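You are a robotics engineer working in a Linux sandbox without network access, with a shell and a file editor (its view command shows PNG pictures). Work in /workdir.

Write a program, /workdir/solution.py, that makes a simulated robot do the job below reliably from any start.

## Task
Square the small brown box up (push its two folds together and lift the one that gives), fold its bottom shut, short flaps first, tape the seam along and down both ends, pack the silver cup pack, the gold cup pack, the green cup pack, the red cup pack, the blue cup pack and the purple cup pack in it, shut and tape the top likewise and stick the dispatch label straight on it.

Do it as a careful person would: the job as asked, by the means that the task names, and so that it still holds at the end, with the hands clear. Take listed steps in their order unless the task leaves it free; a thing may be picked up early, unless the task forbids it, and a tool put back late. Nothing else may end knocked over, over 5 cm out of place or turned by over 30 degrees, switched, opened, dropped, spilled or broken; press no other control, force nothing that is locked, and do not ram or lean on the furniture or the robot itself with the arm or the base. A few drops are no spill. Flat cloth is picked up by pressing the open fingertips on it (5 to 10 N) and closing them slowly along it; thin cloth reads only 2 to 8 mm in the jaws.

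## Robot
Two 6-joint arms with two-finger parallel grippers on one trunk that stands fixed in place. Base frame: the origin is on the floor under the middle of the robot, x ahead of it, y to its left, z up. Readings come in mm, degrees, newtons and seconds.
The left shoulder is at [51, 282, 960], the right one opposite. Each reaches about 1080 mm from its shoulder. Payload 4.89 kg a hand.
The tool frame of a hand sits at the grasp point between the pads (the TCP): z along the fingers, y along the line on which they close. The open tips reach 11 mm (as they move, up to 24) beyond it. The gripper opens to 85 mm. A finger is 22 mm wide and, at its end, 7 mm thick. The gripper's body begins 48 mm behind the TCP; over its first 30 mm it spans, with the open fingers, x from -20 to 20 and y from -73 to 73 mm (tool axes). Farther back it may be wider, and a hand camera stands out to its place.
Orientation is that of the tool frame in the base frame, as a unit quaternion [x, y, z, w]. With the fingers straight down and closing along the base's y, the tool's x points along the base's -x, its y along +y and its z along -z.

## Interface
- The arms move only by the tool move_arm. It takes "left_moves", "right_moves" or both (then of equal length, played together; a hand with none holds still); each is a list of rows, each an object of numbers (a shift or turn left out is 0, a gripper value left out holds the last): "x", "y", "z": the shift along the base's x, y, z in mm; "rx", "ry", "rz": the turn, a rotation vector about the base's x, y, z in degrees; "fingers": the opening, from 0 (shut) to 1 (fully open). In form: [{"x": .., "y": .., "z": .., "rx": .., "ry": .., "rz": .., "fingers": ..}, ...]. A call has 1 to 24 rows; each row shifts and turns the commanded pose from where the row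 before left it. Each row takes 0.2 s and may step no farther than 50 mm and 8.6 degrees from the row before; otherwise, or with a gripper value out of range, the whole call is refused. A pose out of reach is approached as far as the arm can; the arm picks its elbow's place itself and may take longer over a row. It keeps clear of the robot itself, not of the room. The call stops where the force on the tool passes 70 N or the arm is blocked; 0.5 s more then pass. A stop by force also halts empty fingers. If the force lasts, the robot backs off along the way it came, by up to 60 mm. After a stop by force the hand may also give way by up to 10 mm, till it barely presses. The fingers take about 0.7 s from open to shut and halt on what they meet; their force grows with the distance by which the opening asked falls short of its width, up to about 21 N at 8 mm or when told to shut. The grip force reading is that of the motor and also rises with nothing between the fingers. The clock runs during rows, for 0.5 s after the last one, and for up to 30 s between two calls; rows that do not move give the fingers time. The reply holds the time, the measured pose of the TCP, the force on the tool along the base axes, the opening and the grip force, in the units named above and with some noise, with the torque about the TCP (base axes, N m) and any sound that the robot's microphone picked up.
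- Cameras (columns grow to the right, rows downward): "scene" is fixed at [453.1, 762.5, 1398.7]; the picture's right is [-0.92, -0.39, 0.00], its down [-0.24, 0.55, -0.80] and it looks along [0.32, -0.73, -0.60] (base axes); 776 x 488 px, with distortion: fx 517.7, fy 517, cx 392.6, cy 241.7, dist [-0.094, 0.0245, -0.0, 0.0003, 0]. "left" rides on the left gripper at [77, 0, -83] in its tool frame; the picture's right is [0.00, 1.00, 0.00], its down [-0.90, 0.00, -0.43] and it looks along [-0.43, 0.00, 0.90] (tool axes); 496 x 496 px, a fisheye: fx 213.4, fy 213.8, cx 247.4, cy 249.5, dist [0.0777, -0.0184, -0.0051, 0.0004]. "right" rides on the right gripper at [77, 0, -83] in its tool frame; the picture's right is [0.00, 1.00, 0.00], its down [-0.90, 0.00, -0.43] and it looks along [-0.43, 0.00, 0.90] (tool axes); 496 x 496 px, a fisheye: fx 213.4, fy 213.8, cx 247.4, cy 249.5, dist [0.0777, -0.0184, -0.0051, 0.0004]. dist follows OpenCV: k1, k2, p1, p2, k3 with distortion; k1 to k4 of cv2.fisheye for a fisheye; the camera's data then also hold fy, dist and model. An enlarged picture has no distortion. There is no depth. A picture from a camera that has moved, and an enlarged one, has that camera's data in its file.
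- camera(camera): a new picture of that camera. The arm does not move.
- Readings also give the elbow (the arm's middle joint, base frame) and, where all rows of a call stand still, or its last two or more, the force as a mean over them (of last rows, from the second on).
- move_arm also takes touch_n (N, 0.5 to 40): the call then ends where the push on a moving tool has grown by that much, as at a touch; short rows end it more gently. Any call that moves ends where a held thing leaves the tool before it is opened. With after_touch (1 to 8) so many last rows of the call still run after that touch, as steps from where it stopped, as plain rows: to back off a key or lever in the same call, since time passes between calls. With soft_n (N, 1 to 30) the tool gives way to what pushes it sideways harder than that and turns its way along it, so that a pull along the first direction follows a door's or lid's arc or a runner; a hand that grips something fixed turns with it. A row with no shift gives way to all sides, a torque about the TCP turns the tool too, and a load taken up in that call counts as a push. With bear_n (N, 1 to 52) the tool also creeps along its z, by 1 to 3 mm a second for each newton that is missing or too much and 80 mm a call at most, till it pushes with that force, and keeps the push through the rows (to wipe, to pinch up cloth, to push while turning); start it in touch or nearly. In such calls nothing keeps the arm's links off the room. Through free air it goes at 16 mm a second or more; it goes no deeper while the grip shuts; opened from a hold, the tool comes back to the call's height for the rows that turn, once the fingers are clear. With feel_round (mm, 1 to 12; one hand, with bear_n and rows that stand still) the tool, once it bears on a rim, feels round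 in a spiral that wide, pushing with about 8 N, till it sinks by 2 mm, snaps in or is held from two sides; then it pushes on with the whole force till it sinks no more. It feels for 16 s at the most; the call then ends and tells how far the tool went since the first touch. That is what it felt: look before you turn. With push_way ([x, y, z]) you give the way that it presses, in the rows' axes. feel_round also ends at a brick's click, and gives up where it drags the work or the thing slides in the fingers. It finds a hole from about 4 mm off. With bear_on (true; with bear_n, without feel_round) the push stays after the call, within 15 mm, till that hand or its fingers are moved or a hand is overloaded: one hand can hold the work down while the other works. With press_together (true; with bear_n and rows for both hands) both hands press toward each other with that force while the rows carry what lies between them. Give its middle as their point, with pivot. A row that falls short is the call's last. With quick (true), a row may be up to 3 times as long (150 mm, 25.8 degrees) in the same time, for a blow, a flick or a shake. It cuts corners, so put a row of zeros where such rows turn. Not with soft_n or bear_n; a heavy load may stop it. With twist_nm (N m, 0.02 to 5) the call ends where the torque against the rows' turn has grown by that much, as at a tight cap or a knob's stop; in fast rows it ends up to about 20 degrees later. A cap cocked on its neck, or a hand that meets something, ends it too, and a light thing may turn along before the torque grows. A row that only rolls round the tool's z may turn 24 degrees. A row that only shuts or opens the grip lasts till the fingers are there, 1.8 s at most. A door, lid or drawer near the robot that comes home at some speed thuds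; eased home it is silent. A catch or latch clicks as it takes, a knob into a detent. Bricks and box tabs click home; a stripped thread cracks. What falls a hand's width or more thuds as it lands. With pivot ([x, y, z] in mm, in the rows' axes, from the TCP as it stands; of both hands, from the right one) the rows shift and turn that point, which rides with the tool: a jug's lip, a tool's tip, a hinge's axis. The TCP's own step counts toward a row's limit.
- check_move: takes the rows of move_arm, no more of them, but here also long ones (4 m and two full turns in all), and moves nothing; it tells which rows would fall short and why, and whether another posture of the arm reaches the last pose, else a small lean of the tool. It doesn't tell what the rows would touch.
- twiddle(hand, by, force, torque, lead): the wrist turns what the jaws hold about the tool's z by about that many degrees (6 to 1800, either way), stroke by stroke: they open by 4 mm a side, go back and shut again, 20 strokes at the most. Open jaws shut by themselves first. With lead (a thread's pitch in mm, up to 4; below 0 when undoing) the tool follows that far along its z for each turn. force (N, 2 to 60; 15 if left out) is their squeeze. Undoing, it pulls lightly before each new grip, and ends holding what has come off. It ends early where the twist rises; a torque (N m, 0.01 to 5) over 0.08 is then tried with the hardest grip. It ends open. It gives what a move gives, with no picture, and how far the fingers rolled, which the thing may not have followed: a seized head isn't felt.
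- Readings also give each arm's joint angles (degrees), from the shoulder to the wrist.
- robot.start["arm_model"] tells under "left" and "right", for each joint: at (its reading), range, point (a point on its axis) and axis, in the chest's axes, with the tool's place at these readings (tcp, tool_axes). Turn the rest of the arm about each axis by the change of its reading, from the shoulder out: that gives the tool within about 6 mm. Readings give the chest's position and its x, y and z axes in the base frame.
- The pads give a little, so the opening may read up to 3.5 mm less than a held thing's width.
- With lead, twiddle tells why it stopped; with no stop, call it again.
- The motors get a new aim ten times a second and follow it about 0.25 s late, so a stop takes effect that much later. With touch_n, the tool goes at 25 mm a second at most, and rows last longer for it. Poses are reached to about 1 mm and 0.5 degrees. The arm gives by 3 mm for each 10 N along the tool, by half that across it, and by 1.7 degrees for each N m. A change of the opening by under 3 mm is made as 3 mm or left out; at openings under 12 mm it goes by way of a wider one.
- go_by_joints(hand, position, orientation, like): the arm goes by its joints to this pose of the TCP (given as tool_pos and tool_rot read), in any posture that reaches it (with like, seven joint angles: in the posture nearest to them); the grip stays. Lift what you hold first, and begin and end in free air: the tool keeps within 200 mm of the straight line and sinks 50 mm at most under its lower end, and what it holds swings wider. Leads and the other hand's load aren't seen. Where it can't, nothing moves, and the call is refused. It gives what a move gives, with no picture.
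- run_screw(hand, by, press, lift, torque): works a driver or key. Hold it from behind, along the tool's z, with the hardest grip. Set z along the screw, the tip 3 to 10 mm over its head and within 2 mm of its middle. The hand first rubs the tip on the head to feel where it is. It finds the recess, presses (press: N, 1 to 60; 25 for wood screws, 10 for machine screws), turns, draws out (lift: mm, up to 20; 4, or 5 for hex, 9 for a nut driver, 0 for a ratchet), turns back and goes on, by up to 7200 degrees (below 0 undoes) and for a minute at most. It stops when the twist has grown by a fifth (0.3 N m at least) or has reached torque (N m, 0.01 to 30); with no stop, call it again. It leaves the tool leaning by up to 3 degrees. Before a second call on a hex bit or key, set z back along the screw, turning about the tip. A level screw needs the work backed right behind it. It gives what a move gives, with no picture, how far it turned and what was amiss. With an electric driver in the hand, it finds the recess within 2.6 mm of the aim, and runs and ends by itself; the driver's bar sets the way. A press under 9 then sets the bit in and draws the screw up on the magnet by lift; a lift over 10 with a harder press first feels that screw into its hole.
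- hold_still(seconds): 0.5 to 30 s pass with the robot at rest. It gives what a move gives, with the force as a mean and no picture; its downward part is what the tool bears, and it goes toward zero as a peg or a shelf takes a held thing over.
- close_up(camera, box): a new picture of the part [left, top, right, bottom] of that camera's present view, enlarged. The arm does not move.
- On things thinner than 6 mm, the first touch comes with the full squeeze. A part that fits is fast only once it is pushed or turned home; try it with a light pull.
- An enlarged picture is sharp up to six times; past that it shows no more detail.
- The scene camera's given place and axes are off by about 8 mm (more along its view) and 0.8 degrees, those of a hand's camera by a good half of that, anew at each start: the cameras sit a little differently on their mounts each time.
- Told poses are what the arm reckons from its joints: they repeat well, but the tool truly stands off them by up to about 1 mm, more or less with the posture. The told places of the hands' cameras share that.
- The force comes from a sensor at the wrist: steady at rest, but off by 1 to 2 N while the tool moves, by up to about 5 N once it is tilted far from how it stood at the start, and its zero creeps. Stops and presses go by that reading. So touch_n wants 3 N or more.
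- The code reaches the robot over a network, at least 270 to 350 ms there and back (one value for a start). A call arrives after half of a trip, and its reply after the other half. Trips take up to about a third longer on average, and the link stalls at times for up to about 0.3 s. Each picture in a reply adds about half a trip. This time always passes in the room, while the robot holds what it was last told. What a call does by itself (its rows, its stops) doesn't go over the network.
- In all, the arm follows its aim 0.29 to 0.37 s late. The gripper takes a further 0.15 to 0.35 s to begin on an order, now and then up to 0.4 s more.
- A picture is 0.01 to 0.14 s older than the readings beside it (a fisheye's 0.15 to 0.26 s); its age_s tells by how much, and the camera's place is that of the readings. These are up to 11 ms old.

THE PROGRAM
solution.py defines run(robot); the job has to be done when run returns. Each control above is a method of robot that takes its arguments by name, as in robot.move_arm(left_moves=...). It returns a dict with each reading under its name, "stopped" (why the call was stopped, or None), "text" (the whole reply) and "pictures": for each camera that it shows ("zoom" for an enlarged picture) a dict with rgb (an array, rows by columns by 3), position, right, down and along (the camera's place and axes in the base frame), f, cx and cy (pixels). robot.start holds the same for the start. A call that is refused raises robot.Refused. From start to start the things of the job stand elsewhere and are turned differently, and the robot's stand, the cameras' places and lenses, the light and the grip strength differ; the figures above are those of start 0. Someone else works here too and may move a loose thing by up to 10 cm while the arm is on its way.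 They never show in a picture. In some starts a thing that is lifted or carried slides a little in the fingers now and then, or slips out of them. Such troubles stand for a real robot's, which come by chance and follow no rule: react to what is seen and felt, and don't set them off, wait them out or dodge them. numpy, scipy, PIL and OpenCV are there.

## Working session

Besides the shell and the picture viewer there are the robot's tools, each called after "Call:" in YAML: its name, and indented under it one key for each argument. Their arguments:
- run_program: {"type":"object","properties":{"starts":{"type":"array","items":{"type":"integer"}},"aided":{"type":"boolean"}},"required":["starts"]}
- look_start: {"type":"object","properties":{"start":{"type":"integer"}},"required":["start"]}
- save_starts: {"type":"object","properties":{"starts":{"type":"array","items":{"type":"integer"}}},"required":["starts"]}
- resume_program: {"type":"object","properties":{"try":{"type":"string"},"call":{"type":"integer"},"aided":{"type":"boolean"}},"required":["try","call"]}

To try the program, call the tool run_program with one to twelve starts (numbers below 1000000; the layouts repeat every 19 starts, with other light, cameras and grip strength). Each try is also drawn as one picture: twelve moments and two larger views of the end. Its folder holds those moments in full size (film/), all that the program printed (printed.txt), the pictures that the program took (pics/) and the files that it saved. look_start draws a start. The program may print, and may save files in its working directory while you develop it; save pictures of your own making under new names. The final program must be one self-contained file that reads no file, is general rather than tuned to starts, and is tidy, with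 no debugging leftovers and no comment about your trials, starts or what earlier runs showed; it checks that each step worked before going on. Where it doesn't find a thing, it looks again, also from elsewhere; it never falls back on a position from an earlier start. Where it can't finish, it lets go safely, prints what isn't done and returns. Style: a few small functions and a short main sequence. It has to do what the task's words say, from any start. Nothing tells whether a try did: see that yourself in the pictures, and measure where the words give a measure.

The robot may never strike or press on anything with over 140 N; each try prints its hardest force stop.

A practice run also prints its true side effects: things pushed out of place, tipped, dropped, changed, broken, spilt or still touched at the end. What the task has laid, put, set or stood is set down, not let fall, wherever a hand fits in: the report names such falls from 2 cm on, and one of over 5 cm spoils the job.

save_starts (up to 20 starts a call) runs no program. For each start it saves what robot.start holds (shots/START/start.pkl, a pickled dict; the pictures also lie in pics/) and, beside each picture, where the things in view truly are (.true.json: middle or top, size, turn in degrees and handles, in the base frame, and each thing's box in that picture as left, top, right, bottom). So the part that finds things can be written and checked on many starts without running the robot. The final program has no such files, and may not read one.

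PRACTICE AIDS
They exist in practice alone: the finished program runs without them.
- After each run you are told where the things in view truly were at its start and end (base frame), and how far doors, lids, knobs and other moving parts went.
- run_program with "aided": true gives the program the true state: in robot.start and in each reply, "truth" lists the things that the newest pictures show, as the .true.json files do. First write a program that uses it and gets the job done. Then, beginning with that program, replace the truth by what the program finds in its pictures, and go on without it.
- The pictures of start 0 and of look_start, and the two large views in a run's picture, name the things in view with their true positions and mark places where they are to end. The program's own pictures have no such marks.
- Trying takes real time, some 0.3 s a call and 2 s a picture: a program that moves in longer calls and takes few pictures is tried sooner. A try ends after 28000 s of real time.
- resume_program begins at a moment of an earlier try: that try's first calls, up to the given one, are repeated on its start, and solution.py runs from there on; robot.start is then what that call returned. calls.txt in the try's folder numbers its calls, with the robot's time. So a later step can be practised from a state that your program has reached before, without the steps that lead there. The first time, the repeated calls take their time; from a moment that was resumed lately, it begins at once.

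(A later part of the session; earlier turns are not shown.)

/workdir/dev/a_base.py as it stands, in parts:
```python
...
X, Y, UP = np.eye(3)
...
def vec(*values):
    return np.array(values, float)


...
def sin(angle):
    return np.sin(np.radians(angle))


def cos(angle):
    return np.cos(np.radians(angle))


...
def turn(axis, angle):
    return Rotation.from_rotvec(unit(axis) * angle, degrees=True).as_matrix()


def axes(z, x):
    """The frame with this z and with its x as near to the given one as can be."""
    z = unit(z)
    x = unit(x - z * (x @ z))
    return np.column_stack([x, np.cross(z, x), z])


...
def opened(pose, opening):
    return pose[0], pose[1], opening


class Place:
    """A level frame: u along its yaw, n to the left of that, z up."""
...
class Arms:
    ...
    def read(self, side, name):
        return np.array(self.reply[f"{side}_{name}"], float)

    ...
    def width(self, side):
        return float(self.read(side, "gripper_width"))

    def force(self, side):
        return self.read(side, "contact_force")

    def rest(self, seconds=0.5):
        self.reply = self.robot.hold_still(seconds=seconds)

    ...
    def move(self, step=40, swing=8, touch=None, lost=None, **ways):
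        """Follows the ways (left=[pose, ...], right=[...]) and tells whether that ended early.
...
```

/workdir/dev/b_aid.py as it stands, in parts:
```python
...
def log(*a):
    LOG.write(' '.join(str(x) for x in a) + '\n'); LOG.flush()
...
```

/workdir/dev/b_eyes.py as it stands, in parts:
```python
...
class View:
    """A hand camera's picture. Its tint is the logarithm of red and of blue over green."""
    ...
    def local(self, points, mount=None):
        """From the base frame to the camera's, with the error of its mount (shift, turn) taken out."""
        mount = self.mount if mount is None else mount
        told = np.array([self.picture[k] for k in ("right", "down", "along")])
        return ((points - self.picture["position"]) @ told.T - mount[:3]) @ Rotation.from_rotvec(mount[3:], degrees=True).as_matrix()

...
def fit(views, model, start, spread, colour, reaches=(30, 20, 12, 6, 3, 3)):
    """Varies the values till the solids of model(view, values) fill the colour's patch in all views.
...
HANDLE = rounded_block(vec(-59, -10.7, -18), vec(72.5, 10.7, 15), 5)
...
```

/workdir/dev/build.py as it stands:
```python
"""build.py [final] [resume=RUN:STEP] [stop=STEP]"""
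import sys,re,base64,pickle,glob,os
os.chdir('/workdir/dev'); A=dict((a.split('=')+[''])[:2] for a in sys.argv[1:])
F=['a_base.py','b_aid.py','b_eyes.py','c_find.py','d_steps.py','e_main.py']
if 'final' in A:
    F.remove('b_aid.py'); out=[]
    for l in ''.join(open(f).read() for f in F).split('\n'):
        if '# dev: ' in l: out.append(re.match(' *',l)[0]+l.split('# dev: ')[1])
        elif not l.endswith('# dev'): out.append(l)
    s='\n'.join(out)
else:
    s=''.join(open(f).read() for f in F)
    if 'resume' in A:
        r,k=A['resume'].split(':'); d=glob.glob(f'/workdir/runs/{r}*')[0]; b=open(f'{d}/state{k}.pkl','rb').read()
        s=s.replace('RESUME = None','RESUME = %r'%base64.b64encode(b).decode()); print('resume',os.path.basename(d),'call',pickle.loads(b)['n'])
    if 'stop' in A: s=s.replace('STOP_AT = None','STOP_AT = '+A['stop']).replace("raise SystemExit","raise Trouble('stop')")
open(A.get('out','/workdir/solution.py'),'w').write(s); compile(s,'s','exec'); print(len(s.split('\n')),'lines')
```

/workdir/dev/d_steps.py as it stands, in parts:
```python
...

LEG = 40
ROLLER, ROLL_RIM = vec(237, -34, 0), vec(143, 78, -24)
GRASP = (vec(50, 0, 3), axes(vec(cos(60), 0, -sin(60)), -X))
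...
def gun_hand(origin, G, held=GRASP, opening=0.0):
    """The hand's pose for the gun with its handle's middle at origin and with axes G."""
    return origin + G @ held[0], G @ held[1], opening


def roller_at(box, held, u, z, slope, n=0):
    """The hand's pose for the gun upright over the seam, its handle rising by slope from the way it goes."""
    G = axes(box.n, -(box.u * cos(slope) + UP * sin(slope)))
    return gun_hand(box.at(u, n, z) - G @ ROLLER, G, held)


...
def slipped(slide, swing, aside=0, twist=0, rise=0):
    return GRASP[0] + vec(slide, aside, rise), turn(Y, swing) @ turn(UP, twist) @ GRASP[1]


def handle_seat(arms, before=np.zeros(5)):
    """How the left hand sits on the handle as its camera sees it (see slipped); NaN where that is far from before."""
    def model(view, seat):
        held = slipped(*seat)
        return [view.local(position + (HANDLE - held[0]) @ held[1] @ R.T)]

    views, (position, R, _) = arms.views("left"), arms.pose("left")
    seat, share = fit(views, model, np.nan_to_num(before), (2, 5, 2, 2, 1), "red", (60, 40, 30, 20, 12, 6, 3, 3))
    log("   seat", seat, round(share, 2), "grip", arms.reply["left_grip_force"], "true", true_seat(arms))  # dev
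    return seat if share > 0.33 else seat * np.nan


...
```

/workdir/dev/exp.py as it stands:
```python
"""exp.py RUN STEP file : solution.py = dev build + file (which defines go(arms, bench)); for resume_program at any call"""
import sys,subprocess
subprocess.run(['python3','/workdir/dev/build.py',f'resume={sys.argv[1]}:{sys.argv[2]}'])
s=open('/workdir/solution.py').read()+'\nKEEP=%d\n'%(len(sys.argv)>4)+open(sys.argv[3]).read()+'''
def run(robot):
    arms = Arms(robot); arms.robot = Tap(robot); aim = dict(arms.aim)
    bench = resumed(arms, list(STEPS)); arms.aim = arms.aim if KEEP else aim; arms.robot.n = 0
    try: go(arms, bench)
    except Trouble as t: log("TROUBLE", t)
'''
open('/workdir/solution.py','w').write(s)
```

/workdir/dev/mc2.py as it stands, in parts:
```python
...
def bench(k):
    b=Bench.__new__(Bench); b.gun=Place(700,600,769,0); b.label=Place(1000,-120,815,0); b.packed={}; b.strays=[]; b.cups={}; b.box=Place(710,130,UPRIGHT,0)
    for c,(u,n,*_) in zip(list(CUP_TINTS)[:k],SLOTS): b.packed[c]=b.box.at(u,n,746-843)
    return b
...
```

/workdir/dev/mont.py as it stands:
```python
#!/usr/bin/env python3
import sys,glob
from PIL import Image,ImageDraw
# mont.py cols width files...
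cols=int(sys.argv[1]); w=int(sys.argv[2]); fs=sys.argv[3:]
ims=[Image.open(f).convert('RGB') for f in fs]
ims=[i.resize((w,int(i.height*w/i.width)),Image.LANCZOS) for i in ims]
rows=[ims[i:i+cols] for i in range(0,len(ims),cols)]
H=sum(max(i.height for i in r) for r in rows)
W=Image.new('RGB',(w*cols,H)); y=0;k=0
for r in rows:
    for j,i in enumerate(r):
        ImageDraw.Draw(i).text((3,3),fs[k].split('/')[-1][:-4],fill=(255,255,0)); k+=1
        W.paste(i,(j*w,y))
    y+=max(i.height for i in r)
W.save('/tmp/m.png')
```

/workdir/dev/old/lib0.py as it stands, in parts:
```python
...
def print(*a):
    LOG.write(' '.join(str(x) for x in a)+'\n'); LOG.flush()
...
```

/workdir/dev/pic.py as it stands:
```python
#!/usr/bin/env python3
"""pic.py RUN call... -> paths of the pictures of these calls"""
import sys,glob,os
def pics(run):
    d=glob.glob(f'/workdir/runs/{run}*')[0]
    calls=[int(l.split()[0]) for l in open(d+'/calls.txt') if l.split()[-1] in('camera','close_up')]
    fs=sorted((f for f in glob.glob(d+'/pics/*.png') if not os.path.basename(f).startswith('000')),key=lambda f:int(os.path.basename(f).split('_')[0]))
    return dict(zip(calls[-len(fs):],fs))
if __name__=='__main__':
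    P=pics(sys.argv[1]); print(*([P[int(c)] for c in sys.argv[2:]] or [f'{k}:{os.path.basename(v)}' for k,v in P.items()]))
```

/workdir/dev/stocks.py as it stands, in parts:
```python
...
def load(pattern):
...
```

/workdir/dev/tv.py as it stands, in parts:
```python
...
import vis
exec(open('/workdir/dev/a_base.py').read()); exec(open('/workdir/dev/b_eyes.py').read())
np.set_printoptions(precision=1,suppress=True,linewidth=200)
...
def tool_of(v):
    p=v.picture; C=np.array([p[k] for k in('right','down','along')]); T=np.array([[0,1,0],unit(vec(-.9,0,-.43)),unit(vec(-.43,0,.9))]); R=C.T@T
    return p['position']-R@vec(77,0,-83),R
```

Call:
resume_program:
  try: "071_start106"
  call: 149
  aided: true

```text
start 106: the program ran to its end; ended at 382 s after 54 calls; force stops 0; side effects: cups carton back bottom is still touched; cups carton front bottom is still touched; cups tape gun is still touched; picture: runs/075_start106/film.png
truly, at the start (base frame, mm): small brown box middle [728.0, 224.0, 742.0], turned -85.0 degrees; silver cup pack middle [700.0, -181.0, 774.0], turned -50.0 degrees; small brown box inside top [684.0, 220.0, 833.0], turned -85.0 degrees; gold cup pack middle [794.0, -181.0, 774.0], turned -104.0 degrees; green cup pack middle [787.0, -273.0, 774.0], turned -151.0 degrees; red cup pack middle [695.0, -271.0, 774.0], turned 6.0 degrees; blue cup pack middle [876.0, -214.0, 774.0], turned -175.0 degrees; purple cup pack middle [886.0, -288.0, 774.0], turned -176.0 degrees; dispatch label middle [1004.0, -177.0, 815.0], turned -69.0 degrees; small brown box left bottom flap middle [632.0, 256.0, 749.0], turned to 0.0 degrees (shut 90.0, open 0.0); small brown box front bottom flap middle [632.0, 216.0, 742.0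], turned to 0.0 degrees (shut 90.0, open 0.0); small brown box left wall middle [724.0, 264.0, 749.0], turned to 2.0 degrees (shut 90.0, open 0.0); small brown box back bottom flap middle [648.0, 37.0, 752.0], turned to 0.0 degrees (shut 90.0, open 0.0); small brown box right bottom flap middle [656.0, -3.0, 745.0], turned to -0.0 degrees (shut 90.0, open 0.0); small brown box back wall middle [744.0, 45.0, 752.0], turned to 178.0 degrees (shut 90.0, open 0.0); small brown box left top flap middle [816.0, 273.0, 749.0], turned to 0.0 degrees (shut 90.0, open 0.0)
truly, at the end (base frame, mm): small brown box middle [651.0, 226.0, 881.0], turned -143.0 degrees; silver cup pack middle [700.0, -181.0, 774.0], turned -50.0 degrees; small brown box inside top [706.0, 153.0, 926.0], turned -143.0 degrees; green cup pack middle [787.0, -273.0, 774.0], turned -151.0 degrees; red cup pack middle [695.0, -271.0, 774.0], turned 6.0 degrees; dispatch label middle [1004.0, -177.0, 815.0], turned -69.0 degrees; small brown box left bottom flap middle [774.0, 204.0, 926.0], turned to 93.3 degrees (shut 90.0, open 0.0); small brown box front bottom flap middle [678.0, 189.0, 932.0], turned to 90.4 degrees (shut 90.0, open 0.0); small brown box back bottom flap middle [732.0, 114.0, 932.0], turned to 90.5 degrees (shut 90.0, open 0.0); red tape gun middle [530.0, 21.0, 1072.0], turned 32.0 degrees; small brown box left wall middle [811.0, 231.0, 881.0], turned to 89.4 degrees (shut 90.0, open 0.0); small brown box back wall middle [759.0, 78.0, 881.0], turned to 90.6 degrees (shut 90.0, open 0.0); small brown box right bottom flap middle [636.0, 100.0, 924.0], turned to 95.1 degrees (shut 90.0, open 0.0); small brown box right wall middle [600.0, 73.0, 881.0], turned to 89.4 degrees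 (shut 90.0, open 0.0); small brown box left top flap middle [811.0, 231.0, 789.0], turned to -0.0 degrees (shut 90.0, open 0.0); small brown box front top flap middle [651.0, 226.0, 785.0], turned to 0.9 degrees (shut 90.0, open 0.0)
truly, parts that move: small brown box left bottom flap turns from 90 (shut) to 0 (open) degrees: 0 at the start, 0 to 93.3 on the way, 93.3 at the end; small brown box front bottom flap turns from 90 (shut) to 0 (open) degrees: 0 at the start, 0 to 90.4 on the way, 90.4 at the end; small brown box left wall turns from 90 (shut) to 0 (open) degrees: 2 at the start, 2 to 89.4 on the way, 89.4 at the end; small brown box back bottom flap turns from 90 (shut) to 0 (open) degrees: 0 at the start, 0 to 90.5 on the way, 90.5 at the end; small brown box right bottom flap turns from 90 (shut) to 0 (open) degrees: -0 at the start, -0 to 95.1 on the way, 95.1 at the end; small brown box back wall turns from 90 (shut) to 0 (open) degrees: 178 at the start, 90.6 to 178 on the way, 90.6 at the end; small brown box left top flap turns from 90 (shut) to 0 (open) degrees: 0 at the start, 0 to 0 on the way, -0 at the end; small brown box right wall turns from 90 (shut) to 0 (open) degrees: 89.4 at the start, 89.4 to 89.4 on the way, 89.4 at the end
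```

```bash
cd /workdir/dev && cat ../runs/075_start106/log.txt
```

```text
   seat [-0.5 -1.  -0.  -0.7 -0.6] 0.77 grip 21.4 true h[ 1.7 -1.1  2.9] c[ 1.5 -0.3 -0.3] swing -2.0
u -122 z 18 [ 0.3 -0.5  0. ] [ 37.8  34.3 -20. ] 21.8
u -122 z 15 [ 0.2 -1.   0.4] [151.7  37.1 -20. ] 21.8
u -122 z 12 [ 0.3 -1.   2.5] [134.6 -87.  -40. ] 21.8
   ! #11 move_arm 329.6 heard: rip
u -122 z 10 [-0.2 -1.1  6.3] [ 134.7 -373.   -50. ] 21.8
   seat [-0.3 -1.3 -0.3  0.3 -1.3] 0.73 grip 20.9 true h[1.9 0.6 3.2] c[ 1.9 -0.6 -0. ] swing -2.0
u -116 z 18 [-0.2  0.3 -0.5] [-61.9 -16.4  10. ] 21.8
u -116 z 15 [ 0.2  0.5 -0.3] [-60.1  19.6 -50. ] 21.8
u -116 z 12 [0.1 0.4 2. ] [-21.3 -96.2 -70. ] 21.8
u -116 z 10 [-0.2  0.1  6.1] [ -11.1 -402.1 -110. ] 21.8
   seat [-0.4 -1.2 -0.2  0.4 -1.3] 0.72 grip 21.0 true h[1.7 0.2 3. ] c[ 1.6 -0.8 -0.3] swing -2.0
u -122 z 18 [-0.3  0.3  0.9] [75.9 18.5 60. ] 21.8
u -122 z 15 [-0.4  0.   0.8] [86.  -1.4 80. ] 21.8
u -122 z 12 [-0.   0.1  0.9] [69.9 10.5 10. ] 21.8
u -122 z 10 [-1.  -0.   5.9] [  16.9 -397.9   50. ] 21.8
   seat [-0.8 -1.3 -0.2  0.4 -1.4] 0.72 grip 20.9 true h[2.4 0.2 3.6] c[ 2.4 -0.8  0.2] swing -2.0
u -126 z 18 [-0.1 -0.1 -0.2] [  2.1 -14.   20. ] 21.8
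u -126 z 15 [-0.3  0.6  0.3] [ -3.8 -22.   20. ] 21.8
u -126 z 12 [-0.3  0.2  2.7] [   9.1 -155.9  -10. ] 21.8
u -126 z 10 [-1.1 -0.2  6. ] [  80.9 -395.4   50. ] 21.8
   seat [-0.8 -1.5 -0.2  0.4 -1.4] 0.73 grip 20.9 true h[2.2 0.2 3.7] c[ 2.2 -0.8  0.2] swing -2.1
```

```bash
cd /workdir/dev && ls ../runs/075_start106/pics/*.png; python3 mont.py 3 500 ../runs/073_start106/pics/{191_left,200_left,208_left}.png $(ls ../runs/075_start106/pics/*left.png | head -3); python3 - <<'E'
import json,glob
for f in sorted(glob.glob('/workdir/runs/07[35]_start106/pics/*left.json')):
    j=json.load(open(f)); print(f[14:], j.get('position'), j.get('along'))
E
```

```text
../runs/075_start106/pics/188_left.png
../runs/075_start106/pics/202_left.png
../runs/075_start106/pics/216_left.png
../runs/075_start106/pics/230_left.png
../runs/075_start106/pics/243_left.png
073_start106/pics/191_left.json [487.1, 31.7, 1223.0] [0.5396, -0.297, -0.7878]
073_start106/pics/200_left.json [484.8, 30.8, 1215.9] [0.5533, -0.2907, -0.7806]
073_start106/pics/208_left.json [486.8, 30.9, 1223.4] [0.5397, -0.297, -0.7878]
075_start106/pics/188_left.json [470.0, 17.1, 1216.0] [0.5579, -0.2794, -0.7814]
075_start106/pics/202_left.json [487.5, 32.2, 1223.4] [0.5376, -0.2972, -0.7891]
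075_start106/pics/216_left.json [492.4, 34.7, 1223.1] [0.5371, -0.2945, -0.7905]
075_start106/pics/230_left.json [487.5, 31.4, 1223.5] [0.5369, -0.2948, -0.7905]
075_start106/pics/243_left.json [484.7, 29.4, 1223.3] [0.5367, -0.2947, -0.7906]
```

View /tmp/m.png

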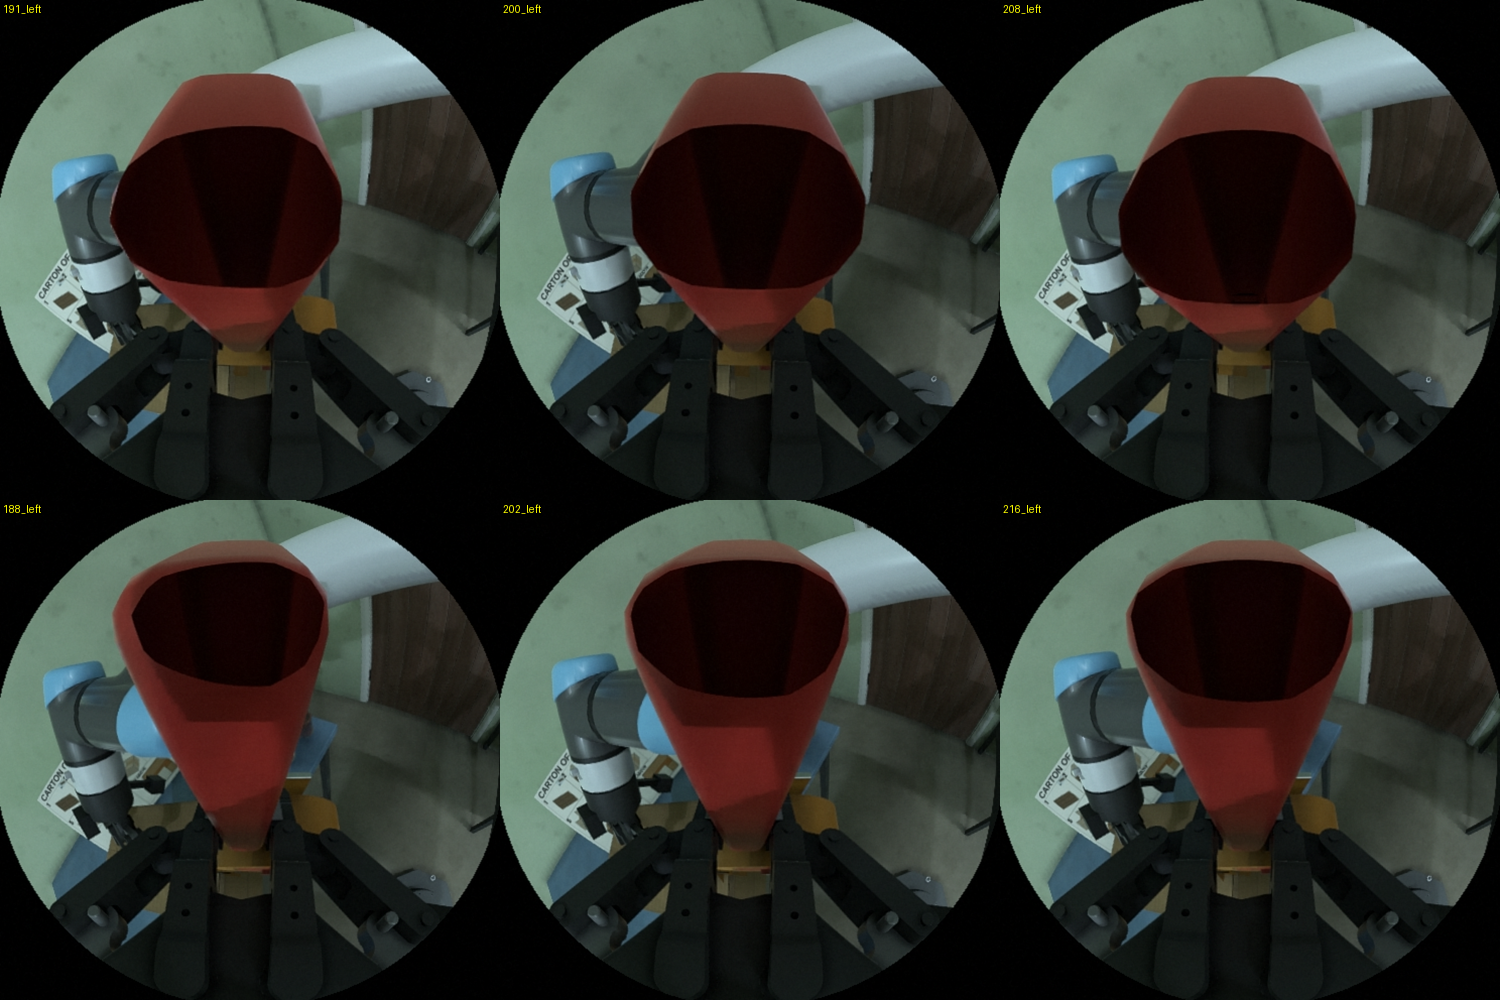

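```bash
cd /workdir/dev && python3 mont.py 4 400 ../runs/071_start106/pics/{166_left,175_left,209_left,220_left}.png; cat > /tmp/r3.py <<'E'
import re
exec(open('/workdir/dev/a_base.py').read())
np.set_printoptions(precision=1,suppress=True)
src=open('/workdir/dev/d_steps.py').read(); exec(src[src.index('LEG = 40'):src.index('def handle_seat')])
box=Place(705.6,149.6,932,36.5)
p,R,_=roller_at(box,slipped(0,-.7),-135.5,18,110); G=R@GRASP[1].T; o=p-G@GRASP[0]
h,c=(vec(506,4,1160)-o)@G,(vec(519,11,1066)-o)@G
print(h,c-(93.5,17.5,0),np.degrees(np.arctan2(c[2]-h[2],c[0]-h[0])))
E
python3 /tmp/r3.py; diff <(head -149 ../runs/073_start106/calls.txt) <(head -149 ../runs/075_start106/calls.txt) | head -5;  diff <(head -149 ../runs/071_start106/calls.txt) <(head -149 ../runs/075_start106/calls.txt) | head -5
```

```text
[ 1.5 -1.   2.3] [ 1.3 -0.1 -1. ] -1.9924889040175153
```

View /tmp/m.png

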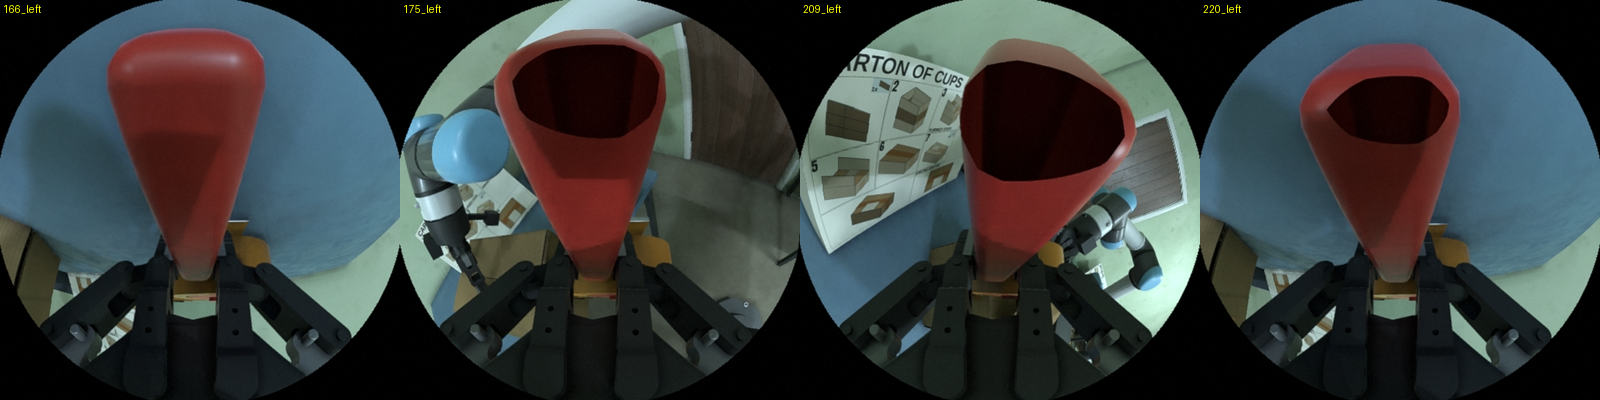

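```bash
cd /workdir/dev && cat > /tmp/r4.py <<'E'
from tv import *
import pickle
src=open('/workdir/dev/d_steps.py').read(); exec(src[src.index('LEG = 40'):src.index('def handle_seat')])
st=pickle.load(open('/workdir/runs/071_start106/state3.pkl','rb'))
for f in ['071_start106/pics/175_left','075_start106/pics/202_left','073_start106/pics/191_left','073_start106/pics/200_left','073_start106/pics/208_left','071_start106/pics/209_left','071_start106/pics/220_left']:
    v=View(vis.load('/workdir/runs/'+f),'left',st['mount']['left'],st['cast']['left']); position,R=tool_of(v)
    def model(view,seat):
        held=slipped(*seat); return [view.local(position+(HANDLE-held[0])@held[1]@R.T)]
    print(f,*fit([v],model,np.zeros(5),(4,5,2,2,1),'red',(60,40,30,20,12,6,3,3)))
E
./py /tmp/r4.py; grep -n "STEP 7" -A42 ../runs/071_start127/log.txt | cut -c1-150
```

```text
071_start106/pics/175_left [ 0.5 -0.9 -0.1 -0.3 -1.2] 0.805
075_start106/pics/202_left [-0.1 -1.4 -0.4  0.2 -1.7] 0.7412935323383084
073_start106/pics/191_left [-5.4 -5.4 -0.5 -0.4 -1.3] 0.8333333333333334
073_start106/pics/200_left [-5.3 -5.9  0.8  1.6 -0.9] 0.8031914893617021
073_start106/pics/208_left [-5.6 -6.  -1.  -0.  -1.8] 0.7883597883597884
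071_start106/pics/209_left [-6.3 -2.4  0.6  5.2 -1.8] 0.5932203389830508
071_start106/pics/220_left [-2.4 -1.3 -1.1 -1.  -0.9] 0.8983957219251337
200:== STEP 7 tape the top #440 t=952
201-   locate red [759.6 542.6 -21.4] 1.0
202-   locate red [758.7 543.1 -21.3] 1.0
203-     T#446 red tape gun [852.0, 525.0, 769.0] -21.0 0 [[759.0, 543.0, 769.0]]
204-   seat [-0.6 -0.5 -0.3  0.3  0.1] 0.86 grip 24.3 true h[1.  0.6 0.5] c[ 1.9 -0.3 -0.3] swing -0.4
205-tipped #451 t=974 | l e[-0.4  0.1  1.9] F[0.6,-2.0,0.1] w22.0
206-   seat [ 0.7  4.  -0.4 -0.2  3. ] 0.91 grip 25.1 true h[ 0.8 -0.5 -6.6] c[ 1.1 -0.5 -4.4] swing 1.3
207-   seat [ 0.5  4.3 -0.7 -0.4  3.1] 0.91 grip 25.0 true h[ 0.8 -0.1 -7.3] c[ 0.9 -0.1 -4.6] swing 1.7
208-   feel -3 2.9
209-   feel 0 4.1
210-   ! #466 move_arm 1004.7 heard: rip
211-roll [-135.2   18.   110. ] #466 t=1005 | l e[-0.3 -0.2 -0.5] F[0.3,-0.7,-5.8] w22.0
212-   feel -3 5.4
213-roll [-100.    10.5  105. ] #472 t=1014 | l e[-0.1 -0.1  1.2] F[-0.8,-2.2,1.1] w22.0
214-   ! #475 move_arm 1025.0 heard: snap, rip
215-   ! #476 move_arm 1029.6 heard: rip, rip
216-roll [120.   10.5  42. ] #476 t=1030 | l e[ 1.3  0.4 -1.3] F[-0.2,-1.9,-2.8] w22.0
217-roll [150   2  35] #477 t=1034 | l e[ 2.3  1.  -2. ] F[0.0,-2.0,-4.8] w22.0
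218-   ! #480 move_arm 1038.4 heard: rip
219-   feel -3 5.1
220-   ! #482 move_arm 1041.1 heard: rip
221-   ! #483 move_arm 1042.9 heard: rip
222-roll [134.8 -32.8  35. ] #483 t=1043 | l e[ 3.1  2.6 -0.8] F[3.7,0.6,-4.4] w22.8
223-   seat [ 2.9  7.3 -1.   1.9  2.8] 0.89 grip 24.6 true h[ -0.1   1.4 -10.1] c[ 0.2 -1.7 -2.5] swing 4.6
224-   ! #486 move_arm 1049.8 heard: snap
225-roll [135.8 -32.8  50. ] #486 t=1050 | l e[0.3 0.3 0.1] F[3.6,0.5,-8.1] w24.0
226-   seat [ 1.   7.7 -0.5 -0.   2.4] 0.89 grip 24.7 true h[  0.1   0.4 -10.8] c[-0.1  0.1 -1.6] swing 5.6
227-   box standing_shape [707.2 145.5  36.5 101.2] 0.99
228-     T#500 bbf=90 btf=90 bw=89 ftf=90 ltf=90 lw=91 rbf=90 rtf=94 rw=91 | in None None | front [653.0, 221.0, 792.0] 37.0 90
229-== STEP 8 stick the label on #500 t=1084
230-   locate white [ 993.8 -183.5   11.1] 0.96
231-     T#503 dispatch label [993.0, -183.0, 815.0] -79.0 0
232-     T#503 label feeder [1018.0, -178.0, 777.0] -79.0 0
233-label pinched 0 #506 t=1098 | r e[1.6 0.9 5.9] F[6.7,1.3,9.9] w0.8
234-   hanging -0.2806026
235-     T#511 dispatch label [686.0, 181.0, 926.0] -53.0 35
236-dab #517 t=1128 | l e[ 0.7 -0.1  7.5] F[-4.7,0.6,18.0] w53.6 | r e[-0.1  0.9  0.6] F[2.5,1.1,0.5] w0.4
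237-   ! #518 move_arm 1129.2 stopped in row 2 (left hand): the held thing left the tool; the commanded pose is now the 
238-dab #521 t=1135 | l e[ 0.5 -0.2  9.6] F[-4.4,1.0,20.7] w48.0 | r e[-0.1 -0.2 -0.4] F[2.3,0.4,-2.1] w0.4
239-pull #524 t=1142 | l e[ 0.9 -0.3  8.5] F[-2.9,1.0,17.5] w50.0 | r e[-0.6 -1.  -0.1] F[1.1,1.2,0.7] w16.0
240-pull #525 t=1143 | l e[ 0.9 -0.3  8.5] F[-2.6,1.2,17.7] w50.0 | r e[-0.3 -0.3  0.2] F[1.2,1.0,0.6] w16.0
241-pull #526 t=1145 | l e[ 0.9 -0.3  8.5] F[-2.6,1.3,17.3] w50.0 | r e[-0.8 -0.5  0.2] F[1.1,1.1,0.8] w16.0
242-pull #527 t=1147 | l e[ 0.9 -0.3  8.5] F[-2.7,1.1,17.3] w50.0 | r e[ 0.  -0.   0.6] F[0.9,1.0,0.7] w16.0
```

```bash
cd /workdir/dev && grep -n "STEP 3" -A22 ../runs/071_start119/log.txt | cut -c1-140; cat > /tmp/x1.py <<'E'
def go(arms, bench):
    box, held = bench.box, slipped(HELD[0], HELD[1])
    def at(u, z, slope, n, tilt):
        G = turn(box.u, tilt) @ axes(box.n, -(box.u * cos(slope) + UP * sin(slope)))
        return gun_hand(box.at(u, n, z) - G @ ROLLER, G, held)
    arms.aim["left"] = opened(arms.aim["left"], 0.0)
    handle_seat(arms)
    for u, n, tilt in TESTS:
        arms.heard = []
        arms.move(left=[at(u, 23, 108, n, tilt)], step=6); arms.rest(); zero = arms.force("left"); tz = arms.read("left", "ft_torque")
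        for z in (16, 13, 10.5, 8):
            arms.move(left=[at(u, z, 108, n, tilt)], step=4); arms.rest()
            f = (arms.force("left") - zero) @ box.R
            log("u", u, "n", n, "tilt", tilt, "z", z, f, (arms.read("left", "ft_torque") - tz) @ box.R * 1000, arms.width("left"))
            if f[2] > 6: break
        arms.move(left=[at(u, 23, 108, n, tilt)], step=4)
    handle_seat(arms)
HELD = (0, 0)
TESTS = [(-122, 0, -6), (-122, 0, 6), (-122, -15, 0), (-122, 0, -4), (-122, 0, 4), (-122, 0, -2), (-122, 0, 0)]
E
python3 exp.py 071_start119 3 /tmp/x1.py
```

```text
44:== STEP 3 tape the bottom #123 t=267
45-   locate red [668.3 546.9 -16.9] 1.0
46-   locate red [668.1 546.2 -16.7] 1.0
47-     T#129 red tape gun [763.0, 537.0, 769.0] -17.0 0 [[669.0, 547.0, 769.0]]
48-   seat [-0.2 -0.3  1.5 -0.3 -1.5] 0.89 grip 44.0 true h[ 1.3 -0.5  0. ] c[ 0.6 -0.4 -0.2] swing -0.1
49-tipped #134 t=288 | l e[0.2 0.5 0.8] F[-0.9,-0.4,0.3] w22.0
50-   seat [-1.1  0.6 -0.3  0.  -1.3] 0.95 grip 43.9 true h[ 1.   0.  -1.1] c[ 0.4 -0.8  0.5] swing 1.0
51-   seat [-1.3  0.7 -0.3  0.  -1.7] 0.94 grip 44.0 true h[ 0.9 -0.5 -1.2] c[ 1.  -0.2  1. ] swing 1.3
52-   feel -3 1.0
53-   feel 0 2.8
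54-   ! #148 move_arm 313.2 heard: rip
55-   feel 3 4.4
56-   ! #151 move_arm 320.1 heard: rip
57-roll [-132.6   18.   110. ] #151 t=320 | l e[0.1 0.6 0.5] F[-1.1,-0.9,-3.9] w22.0
58-   feel -3 2.4
59-   ! #156 move_arm 327.2 heard: rip
60-   feel 0 6.5
61-   ! #159 move_arm 332.1 heard: rip
62-roll [-100.     8.3  105. ] #159 t=332 | l e[-0.2  0.1  1.7] F[-1.0,-1.8,3.2] w22.0
63-   ! #162 move_arm 342.9 heard: rip, rip, rip
64-   ! #163 move_arm 347.5 heard: rip, rip
65-roll [120.    8.3  42. ] #163 t=348 | l e[0.1 0.7 0.2] F[-0.7,0.3,-0.9] w22.4
66-roll [150   2  35] #164 t=352 | l e[1.5 1.4 0.5] F[-1.5,0.4,-3.9] w22.0
resume 071_start119 call 123
1592 lines
```

Call:
resume_program:
  try: "071_start119"
  call: 151
  aided: true

```text
start 119: the program ran to its end; ended at 413 s after 67 calls; force stops 0; side effects: cups carton back bottom is still touched; cups carton front bottom is still touched; cups tape gun is still touched; picture: runs/076_start119/film.png
truly, at the start (base frame, mm): small brown box middle [752.0, 251.0, 742.0], turned -90.0 degrees; silver cup pack middle [703.0, -103.0, 774.0], turned -166.0 degrees; small brown box inside top [707.0, 251.0, 833.0], turned -90.0 degrees; gold cup pack middle [838.0, -208.0, 774.0], turned 6.0 degrees; green cup pack middle [844.0, -101.0, 774.0], turned -126.0 degrees; red cup pack middle [675.0, -177.0, 774.0], turned -2.0 degrees; blue cup pack middle [740.0, -262.0, 774.0], turned -75.0 degrees; purple cup pack middle [838.0, -293.0, 774.0], turned -32.0 degrees; dispatch label middle [1008.0, -129.0, 815.0], turned -85.0 degrees; small brown box front bottom flap middle [655.0, 250.0, 742.0], turned to 0.0 degrees (shut 90.0, open 0.0); small brown box left bottom flap middle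 [659.0, 290.0, 749.0], turned to 0.0 degrees (shut 90.0, open 0.0); small brown box back bottom flap middle [657.0, 70.0, 752.0], turned to 0.0 degrees (shut 90.0, open 0.0); small brown box left wall middle [751.0, 291.0, 749.0], turned to 2.0 degrees (shut 90.0, open 0.0); small brown box back wall middle [753.0, 71.0, 752.0], turned to 178.0 degrees (shut 90.0, open 0.0); small brown box left top flap middle [844.0, 292.0, 749.0], turned to 0.0 degrees (shut 90.0, open 0.0); small brown box front top flap middle [848.0, 252.0, 742.0], turned to 0.0 degrees (shut 90.0, open 0.0)
truly, at the end (base frame, mm): small brown box middle [650.0, 223.0, 881.0], turned -144.0 degrees; silver cup pack middle [703.0, -103.0, 774.0], turned -166.0 degrees; small brown box inside top [705.0, 149.0, 926.0], turned -144.0 degrees; gold cup pack middle [838.0, -208.0, 774.0], turned 6.0 degrees; green cup pack middle [844.0, -101.0, 774.0], turned -126.0 degrees; red cup pack middle [675.0, -177.0, 774.0], turned -2.0 degrees; blue cup pack middle [740.0, -262.0, 774.0], turned -75.0 degrees; dispatch label middle [1008.0, -129.0, 815.0], turned -85.0 degrees; small brown box left bottom flap middle [776.0, 200.0, 926.0], turned to 93.2 degrees (shut 90.0, open 0.0); small brown box front bottom flap middle [677.0, 186.0, 932.0], turned to 90.4 degrees (shut 90.0, open 0.0); small brown box back bottom flap middle [734.0, 113.0, 932.0], turned to 90.4 degrees (shut 90.0, open 0.0); red tape gun middle [529.0, 20.0, 1073.0], turned 38.0 degrees; small brown box back wall middle [761.0, 76.0, 881.0], turned to 89.3 degrees (shut 90.0, open 0.0); small brown box right bottom flap middle [636.0, 99.0, 926.0], turned to 92.5 degrees (shut 90.0, open 0.0); small brown box right wall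 middle [599.0, 72.0, 881.0], turned to 90.7 degrees (shut 90.0, open 0.0); small brown box left top flap middle [812.0, 228.0, 789.0], turned to -0.0 degrees (shut 90.0, open 0.0)
truly, parts that move: small brown box front bottom flap turns from 90 (shut) to 0 (open) degrees: 0 at the start, 0 to 90.4 on the way, 90.4 at the end; small brown box left bottom flap turns from 90 (shut) to 0 (open) degrees: 0 at the start, -1.5 to 155.5 on the way, 93.2 at the end; small brown box back bottom flap turns from 90 (shut) to 0 (open) degrees: 0 at the start, 0 to 90.4 on the way, 90.4 at the end; small brown box left wall turns from 90 (shut) to 0 (open) degrees: 2 at the start, 2 to 135 on the way, 90.7 at the end; small brown box back wall turns from 90 (shut) to 0 (open) degrees: 178 at the start, 45 to 178 on the way, 89.3 at the end; small brown box left top flap turns from 90 (shut) to 0 (open) degrees: 0 at the start, 0 to 0 on the way, -0 at the end; small brown box front top flap turns from 90 (shut) to 0 (open) degrees: 0 at the start, 0 to 0.8 on the way, 0.7 at the end; small brown box back top flap turns from 90 (shut) to 0 (open) degrees: 0 at the start, 0 to 0.7 on the way, 0.1 at the end
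```

```bash
cd /workdir/dev && cat ../runs/076_start119/log.txt
```

```text
   seat [-1.   0.4 -0.6 -0.7 -0.8] 0.91 grip 43.5 true h[ 0.7 -1.1 -0.6] c[0.5 0.1 0.6] swing 0.7
u -122 n 0 tilt -6 z 16 [0.6 0.1 0.5] [ 43.4  42.7 -80. ] 22.0
   ! #7 move_arm 329.3 heard: rip
u -122 n 0 tilt -6 z 13 [-0.3  0.1  5.2] [ -51.4 -308.8  -70. ] 22.0
u -122 n 0 tilt -6 z 10.5 [ 0.  -0.3  8.1] [-132.2 -522.  -160. ] 22.0
u -122 n 0 tilt 6 z 16 [ 0.4 -0.3  0.3] [ 61.8  16.9 -30. ] 22.0
u -122 n 0 tilt 6 z 13 [ 0.  -0.6  3.4] [ -18.4 -110.3 -100. ] 22.0
u -122 n 0 tilt 6 z 10.5 [-0.2 -0.4  6.7] [ -19.  -468.3  -50. ] 22.0
u -122 n -15 tilt 0 z 16 [-0.6  0.5  0.8] [ 52.2 -13.2  80. ] 22.0
u -122 n -15 tilt 0 z 13 [-0.2  0.8  0. ] [-53.7 -22.8  10. ] 22.0
u -122 n -15 tilt 0 z 10.5 [-2.2  1.4  6.8] [ -99.2 -187.5  -30. ] 22.0
u -122 n 0 tilt -4 z 16 [0.1 0.6 0.3] [25.7 18.4 10. ] 22.0
u -122 n 0 tilt -4 z 13 [ 0.2 -0.   2.7] [  30.9 -195.6    0. ] 22.0
u -122 n 0 tilt -4 z 10.5 [-0.6  0.3  7.3] [  32.4 -431.6  -20. ] 22.0
u -122 n 0 tilt 4 z 16 [-0.2 -0.1  0.7] [116.2 -10.3  20. ] 22.0
u -122 n 0 tilt 4 z 13 [-1.1  0.   2.8] [  68.4 -161.    70. ] 22.0
u -122 n 0 tilt 4 z 10.5 [-1.2 -0.6  8.6] [ 156.  -533.7   40. ] 22.0
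u -122 n 0 tilt -2 z 16 [ 0.2 -0.4  0.3] [ 67.6  25.  -20. ] 22.0
u -122 n 0 tilt -2 z 13 [ 0.5 -0.2  2.4] [ -20.5 -232.3  -40. ] 22.0
u -122 n 0 tilt -2 z 10.5 [-0.5 -0.4  7.7] [ 139.1 -472.   -10. ] 22.0
u -122 n 0 tilt 0 z 16 [0.5 0.5 1.1] [ 93.4  43.4 -70. ] 22.0
u -122 n 0 tilt 0 z 13 [-0.   0.1  2.4] [ 78.7 -44.8 -50. ] 22.0
u -122 n 0 tilt 0 z 10.5 [-1.   0.2  7.9] [  11.1 -477.9   10. ] 22.0
   seat [-1.2  0.3 -0.7  0.2 -1.2] 0.93 grip 43.9 true h[ 1.2 -0.2 -0.3] c[ 0.8 -0.2  1.1] swing 0.9
```

```bash
cd /workdir/dev && sed -i 's/^TESTS = .*/TESTS = [(-122, -20, -6), (-122, -15, -4.5), (-122, 15, 4.5), (-122, -15, 0), (-122, 15, 0), (-122, -12, -3), (-122, 12, 3), (-122, -9, -2), (-122, 9, 2), (-122, -6, 0)]/; s/for z in (16, 13, 10.5, 8)/for z in (13, 10.5, 8)/' /tmp/x1.py && python3 exp.py 071_start119 3 /tmp/x1.py
```

```text
resume 071_start119 call 123
1592 lines
```

Call:
resume_program:
  try: "071_start119"
  call: 151
  aided: true

```text
start 119: the program ran to its end; ended at 428 s after 76 calls; force stops 0; side effects: cups carton back bottom is still touched; cups carton front bottom is still touched; cups tape gun is still touched; picture: runs/077_start119/film.png
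truly, at the start (base frame, mm): small brown box middle [752.0, 251.0, 742.0], turned -90.0 degrees; silver cup pack middle [703.0, -103.0, 774.0], turned -166.0 degrees; small brown box inside top [707.0, 251.0, 833.0], turned -90.0 degrees; gold cup pack middle [838.0, -208.0, 774.0], turned 6.0 degrees; green cup pack middle [844.0, -101.0, 774.0], turned -126.0 degrees; red cup pack middle [675.0, -177.0, 774.0], turned -2.0 degrees; blue cup pack middle [740.0, -262.0, 774.0], turned -75.0 degrees; purple cup pack middle [838.0, -293.0, 774.0], turned -32.0 degrees; dispatch label middle [1008.0, -129.0, 815.0], turned -85.0 degrees; small brown box front bottom flap middle [655.0, 250.0, 742.0], turned to 0.0 degrees (shut 90.0, open 0.0); small brown box left bottom flap middle [659.0, 290.0, 749.0], turned to 0.0 degrees (shut 90.0, open 0.0); small brown box back bottom flap middle [657.0, 70.0, 752.0], turned to 0.0 degrees (shut 90.0, open 0.0); small brown box left wall middle [751.0, 291.0, 749.0], turned to 2.0 degrees (shut 90.0, open 0.0); small brown box back wall middle [753.0, 71.0, 752.0], turned to 178.0 degrees (shut 90.0, open 0.0); small brown box left top flap middle [844.0, 292.0, 749.0], turned to 0.0 degrees (shut 90.0, open 0.0); small brown box front top flap middle [848.0, 252.0, 742.0], turned to 0.0 degrees (shut 90.0, open 0.0)
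truly, at the end (base frame, mm): small brown box middle [650.0, 223.0, 881.0], turned -144.0 degrees; silver cup pack middle [703.0, -103.0, 774.0], turned -166.0 degrees; small brown box inside top [705.0, 149.0, 926.0], turned -144.0 degrees; gold cup pack middle [838.0, -208.0, 774.0], turned 6.0 degrees; green cup pack middle [844.0, -101.0, 774.0], turned -126.0 degrees; red cup pack middle [675.0, -177.0, 774.0], turned -2.0 degrees; blue cup pack middle [740.0, -262.0, 774.0], turned -75.0 degrees; dispatch label middle [1008.0, -129.0, 815.0], turned -85.0 degrees; small brown box left bottom flap middle [776.0, 200.0, 926.0], turned to 93.3 degrees (shut 90.0, open 0.0); small brown box front bottom flap middle [677.0, 186.0, 932.0], turned to 90.4 degrees (shut 90.0, open 0.0); small brown box back bottom flap middle [734.0, 113.0, 932.0], turned to 90.4 degrees (shut 90.0, open 0.0); red tape gun middle [533.0, 16.0, 1074.0], turned 38.0 degrees; small brown box left wall middle [812.0, 228.0, 881.0], turned to 90.7 degrees (shut 90.0, open 0.0); small brown box back wall middle [761.0, 76.0, 881.0], turned to 89.3 degrees (shut 90.0, open 0.0); small brown box right bottom flap middle [636.0, 99.0, 926.0], turned to 92.5 degrees (shut 90.0, open 0.0); small brown box right wall middle [599.0, 72.0, 881.0], turned to 90.7 degrees (shut 90.0, open 0.0)
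truly, parts that move: small brown box front bottom flap turns from 90 (shut) to 0 (open) degrees: 0 at the start, 0 to 90.4 on the way, 90.4 at the end; small brown box left bottom flap turns from 90 (shut) to 0 (open) degrees: 0 at the start, 0 to 93.3 on the way, 93.3 at the end; small brown box back bottom flap turns from 90 (shut) to 0 (open) degrees: 0 at the start, 0 to 90.4 on the way, 90.4 at the end; small brown box left wall turns from 90 (shut) to 0 (open) degrees: 2 at the start, 2 to 90.7 on the way, 90.7 at the end; small brown box back wall turns from 90 (shut) to 0 (open) degrees: 178 at the start, 89.3 to 178 on the way, 89.3 at the end; small brown box left top flap turns from 90 (shut) to 0 (open) degrees: 0 at the start, 0 to 0 on the way, -0 at the end; small brown box front top flap turns from 90 (shut) to 0 (open) degrees: 0 at the start, 0 to 0 on the way, 0 at the end; small brown box right bottom flap turns from 90 (shut) to 0 (open) degrees: 92.5 at the start, 92.5 to 92.5 on the way, 92.5 at the end
```

```bash
cd /workdir/dev && cat ../runs/077_start119/log.txt
```

```text
   seat [-1.   0.4 -0.5 -0.6 -0.9] 0.92 grip 43.5 true h[ 0.7 -1.1 -0.6] c[0.5 0.1 0.6] swing 0.7
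u -122 n -20 tilt -6 z 13 [-2.6  0.4  5.8] [ 52.2 -13.2   0. ] 22.0
u -122 n -20 tilt -6 z 10.5 [-3.9 -0.1  9.1] [ 78.7 -44.8 -20. ] 22.0
u -122 n -15 tilt -4.5 z 13 [-0.  -0.4  4.4] [  66.2 -147.   -80. ] 22.0
u -122 n -15 tilt -4.5 z 10.5 [-0.6 -0.6  8.1] [ 126.6 -438.2  -40. ] 22.0
u -122 n 15 tilt 4.5 z 13 [0.1 0.5 1. ] [-51.5 -36.8 -40. ] 22.0
u -122 n 15 tilt 4.5 z 10.5 [-0.2  0.   7.2] [ -27.8 -412.5  -90. ] 22.0
u -122 n -15 tilt 0 z 13 [ 0.2 -0.3  0.3] [ 67.6  25.  -20. ] 22.0
   ! #28 move_arm 359.1 heard: rip
u -122 n -15 tilt 0 z 10.5 [-0.7 -0.7  6.7] [ -52.9 -344.8  -80. ] 22.0
u -122 n 15 tilt 0 z 13 [0.3 0.2 0.3] [ 43.4  42.7 -30. ] 22.0
u -122 n 15 tilt 0 z 10.5 [-0.6 -0.2  6.1] [ -62.4 -375.   -30. ] 22.0
u -122 n -12 tilt -3 z 13 [-0.2 -0.3  1.1] [ 76.5 -30.9  20. ] 22.0
u -122 n -12 tilt -3 z 10.5 [-1.2 -0.4  7.4] [  75.1 -474.9   40. ] 22.0
u -122 n 12 tilt 3 z 13 [ 0.6 -0.1  1.4] [ 29.4  40.4 -90. ] 22.0
u -122 n 12 tilt 3 z 10.5 [-0.7  0.2  7. ] [ -52.9 -344.8  -70. ] 22.0
u -122 n -9 tilt -2 z 13 [0.4 0.4 0.3] [ 31.6  26.5 -60. ] 22.0
u -122 n -9 tilt -2 z 10.5 [-0.2 -0.2  6.6] [  -3.6 -430.1  -80. ] 22.0
u -122 n 9 tilt 2 z 13 [0.7 0.6 1. ] [ 70.6  97.1 -90. ] 22.0
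u -122 n 9 tilt 2 z 10.5 [0.3 0.1 6.7] [ -90.3 -379.4 -140. ] 22.0
u -122 n -6 tilt 0 z 13 [-0.9  0.6  0.1] [-33.1 -62.5 110. ] 22.0
u -122 n -6 tilt 0 z 10.5 [-0.7  1.   5.8] [ -89.6 -429.4   30. ] 22.0
u -122 n -6 tilt 0 z 8 [-1.6  0.8  9. ] [-124.1 -663.9   50. ] 22.0
   seat [-1.   0.2 -0.9  0.3 -0.8] 0.94 grip 43.5 true h[ 0.4  0.1 -0.9] c[ 1.4 -0.7  0.6] swing 0.9
```

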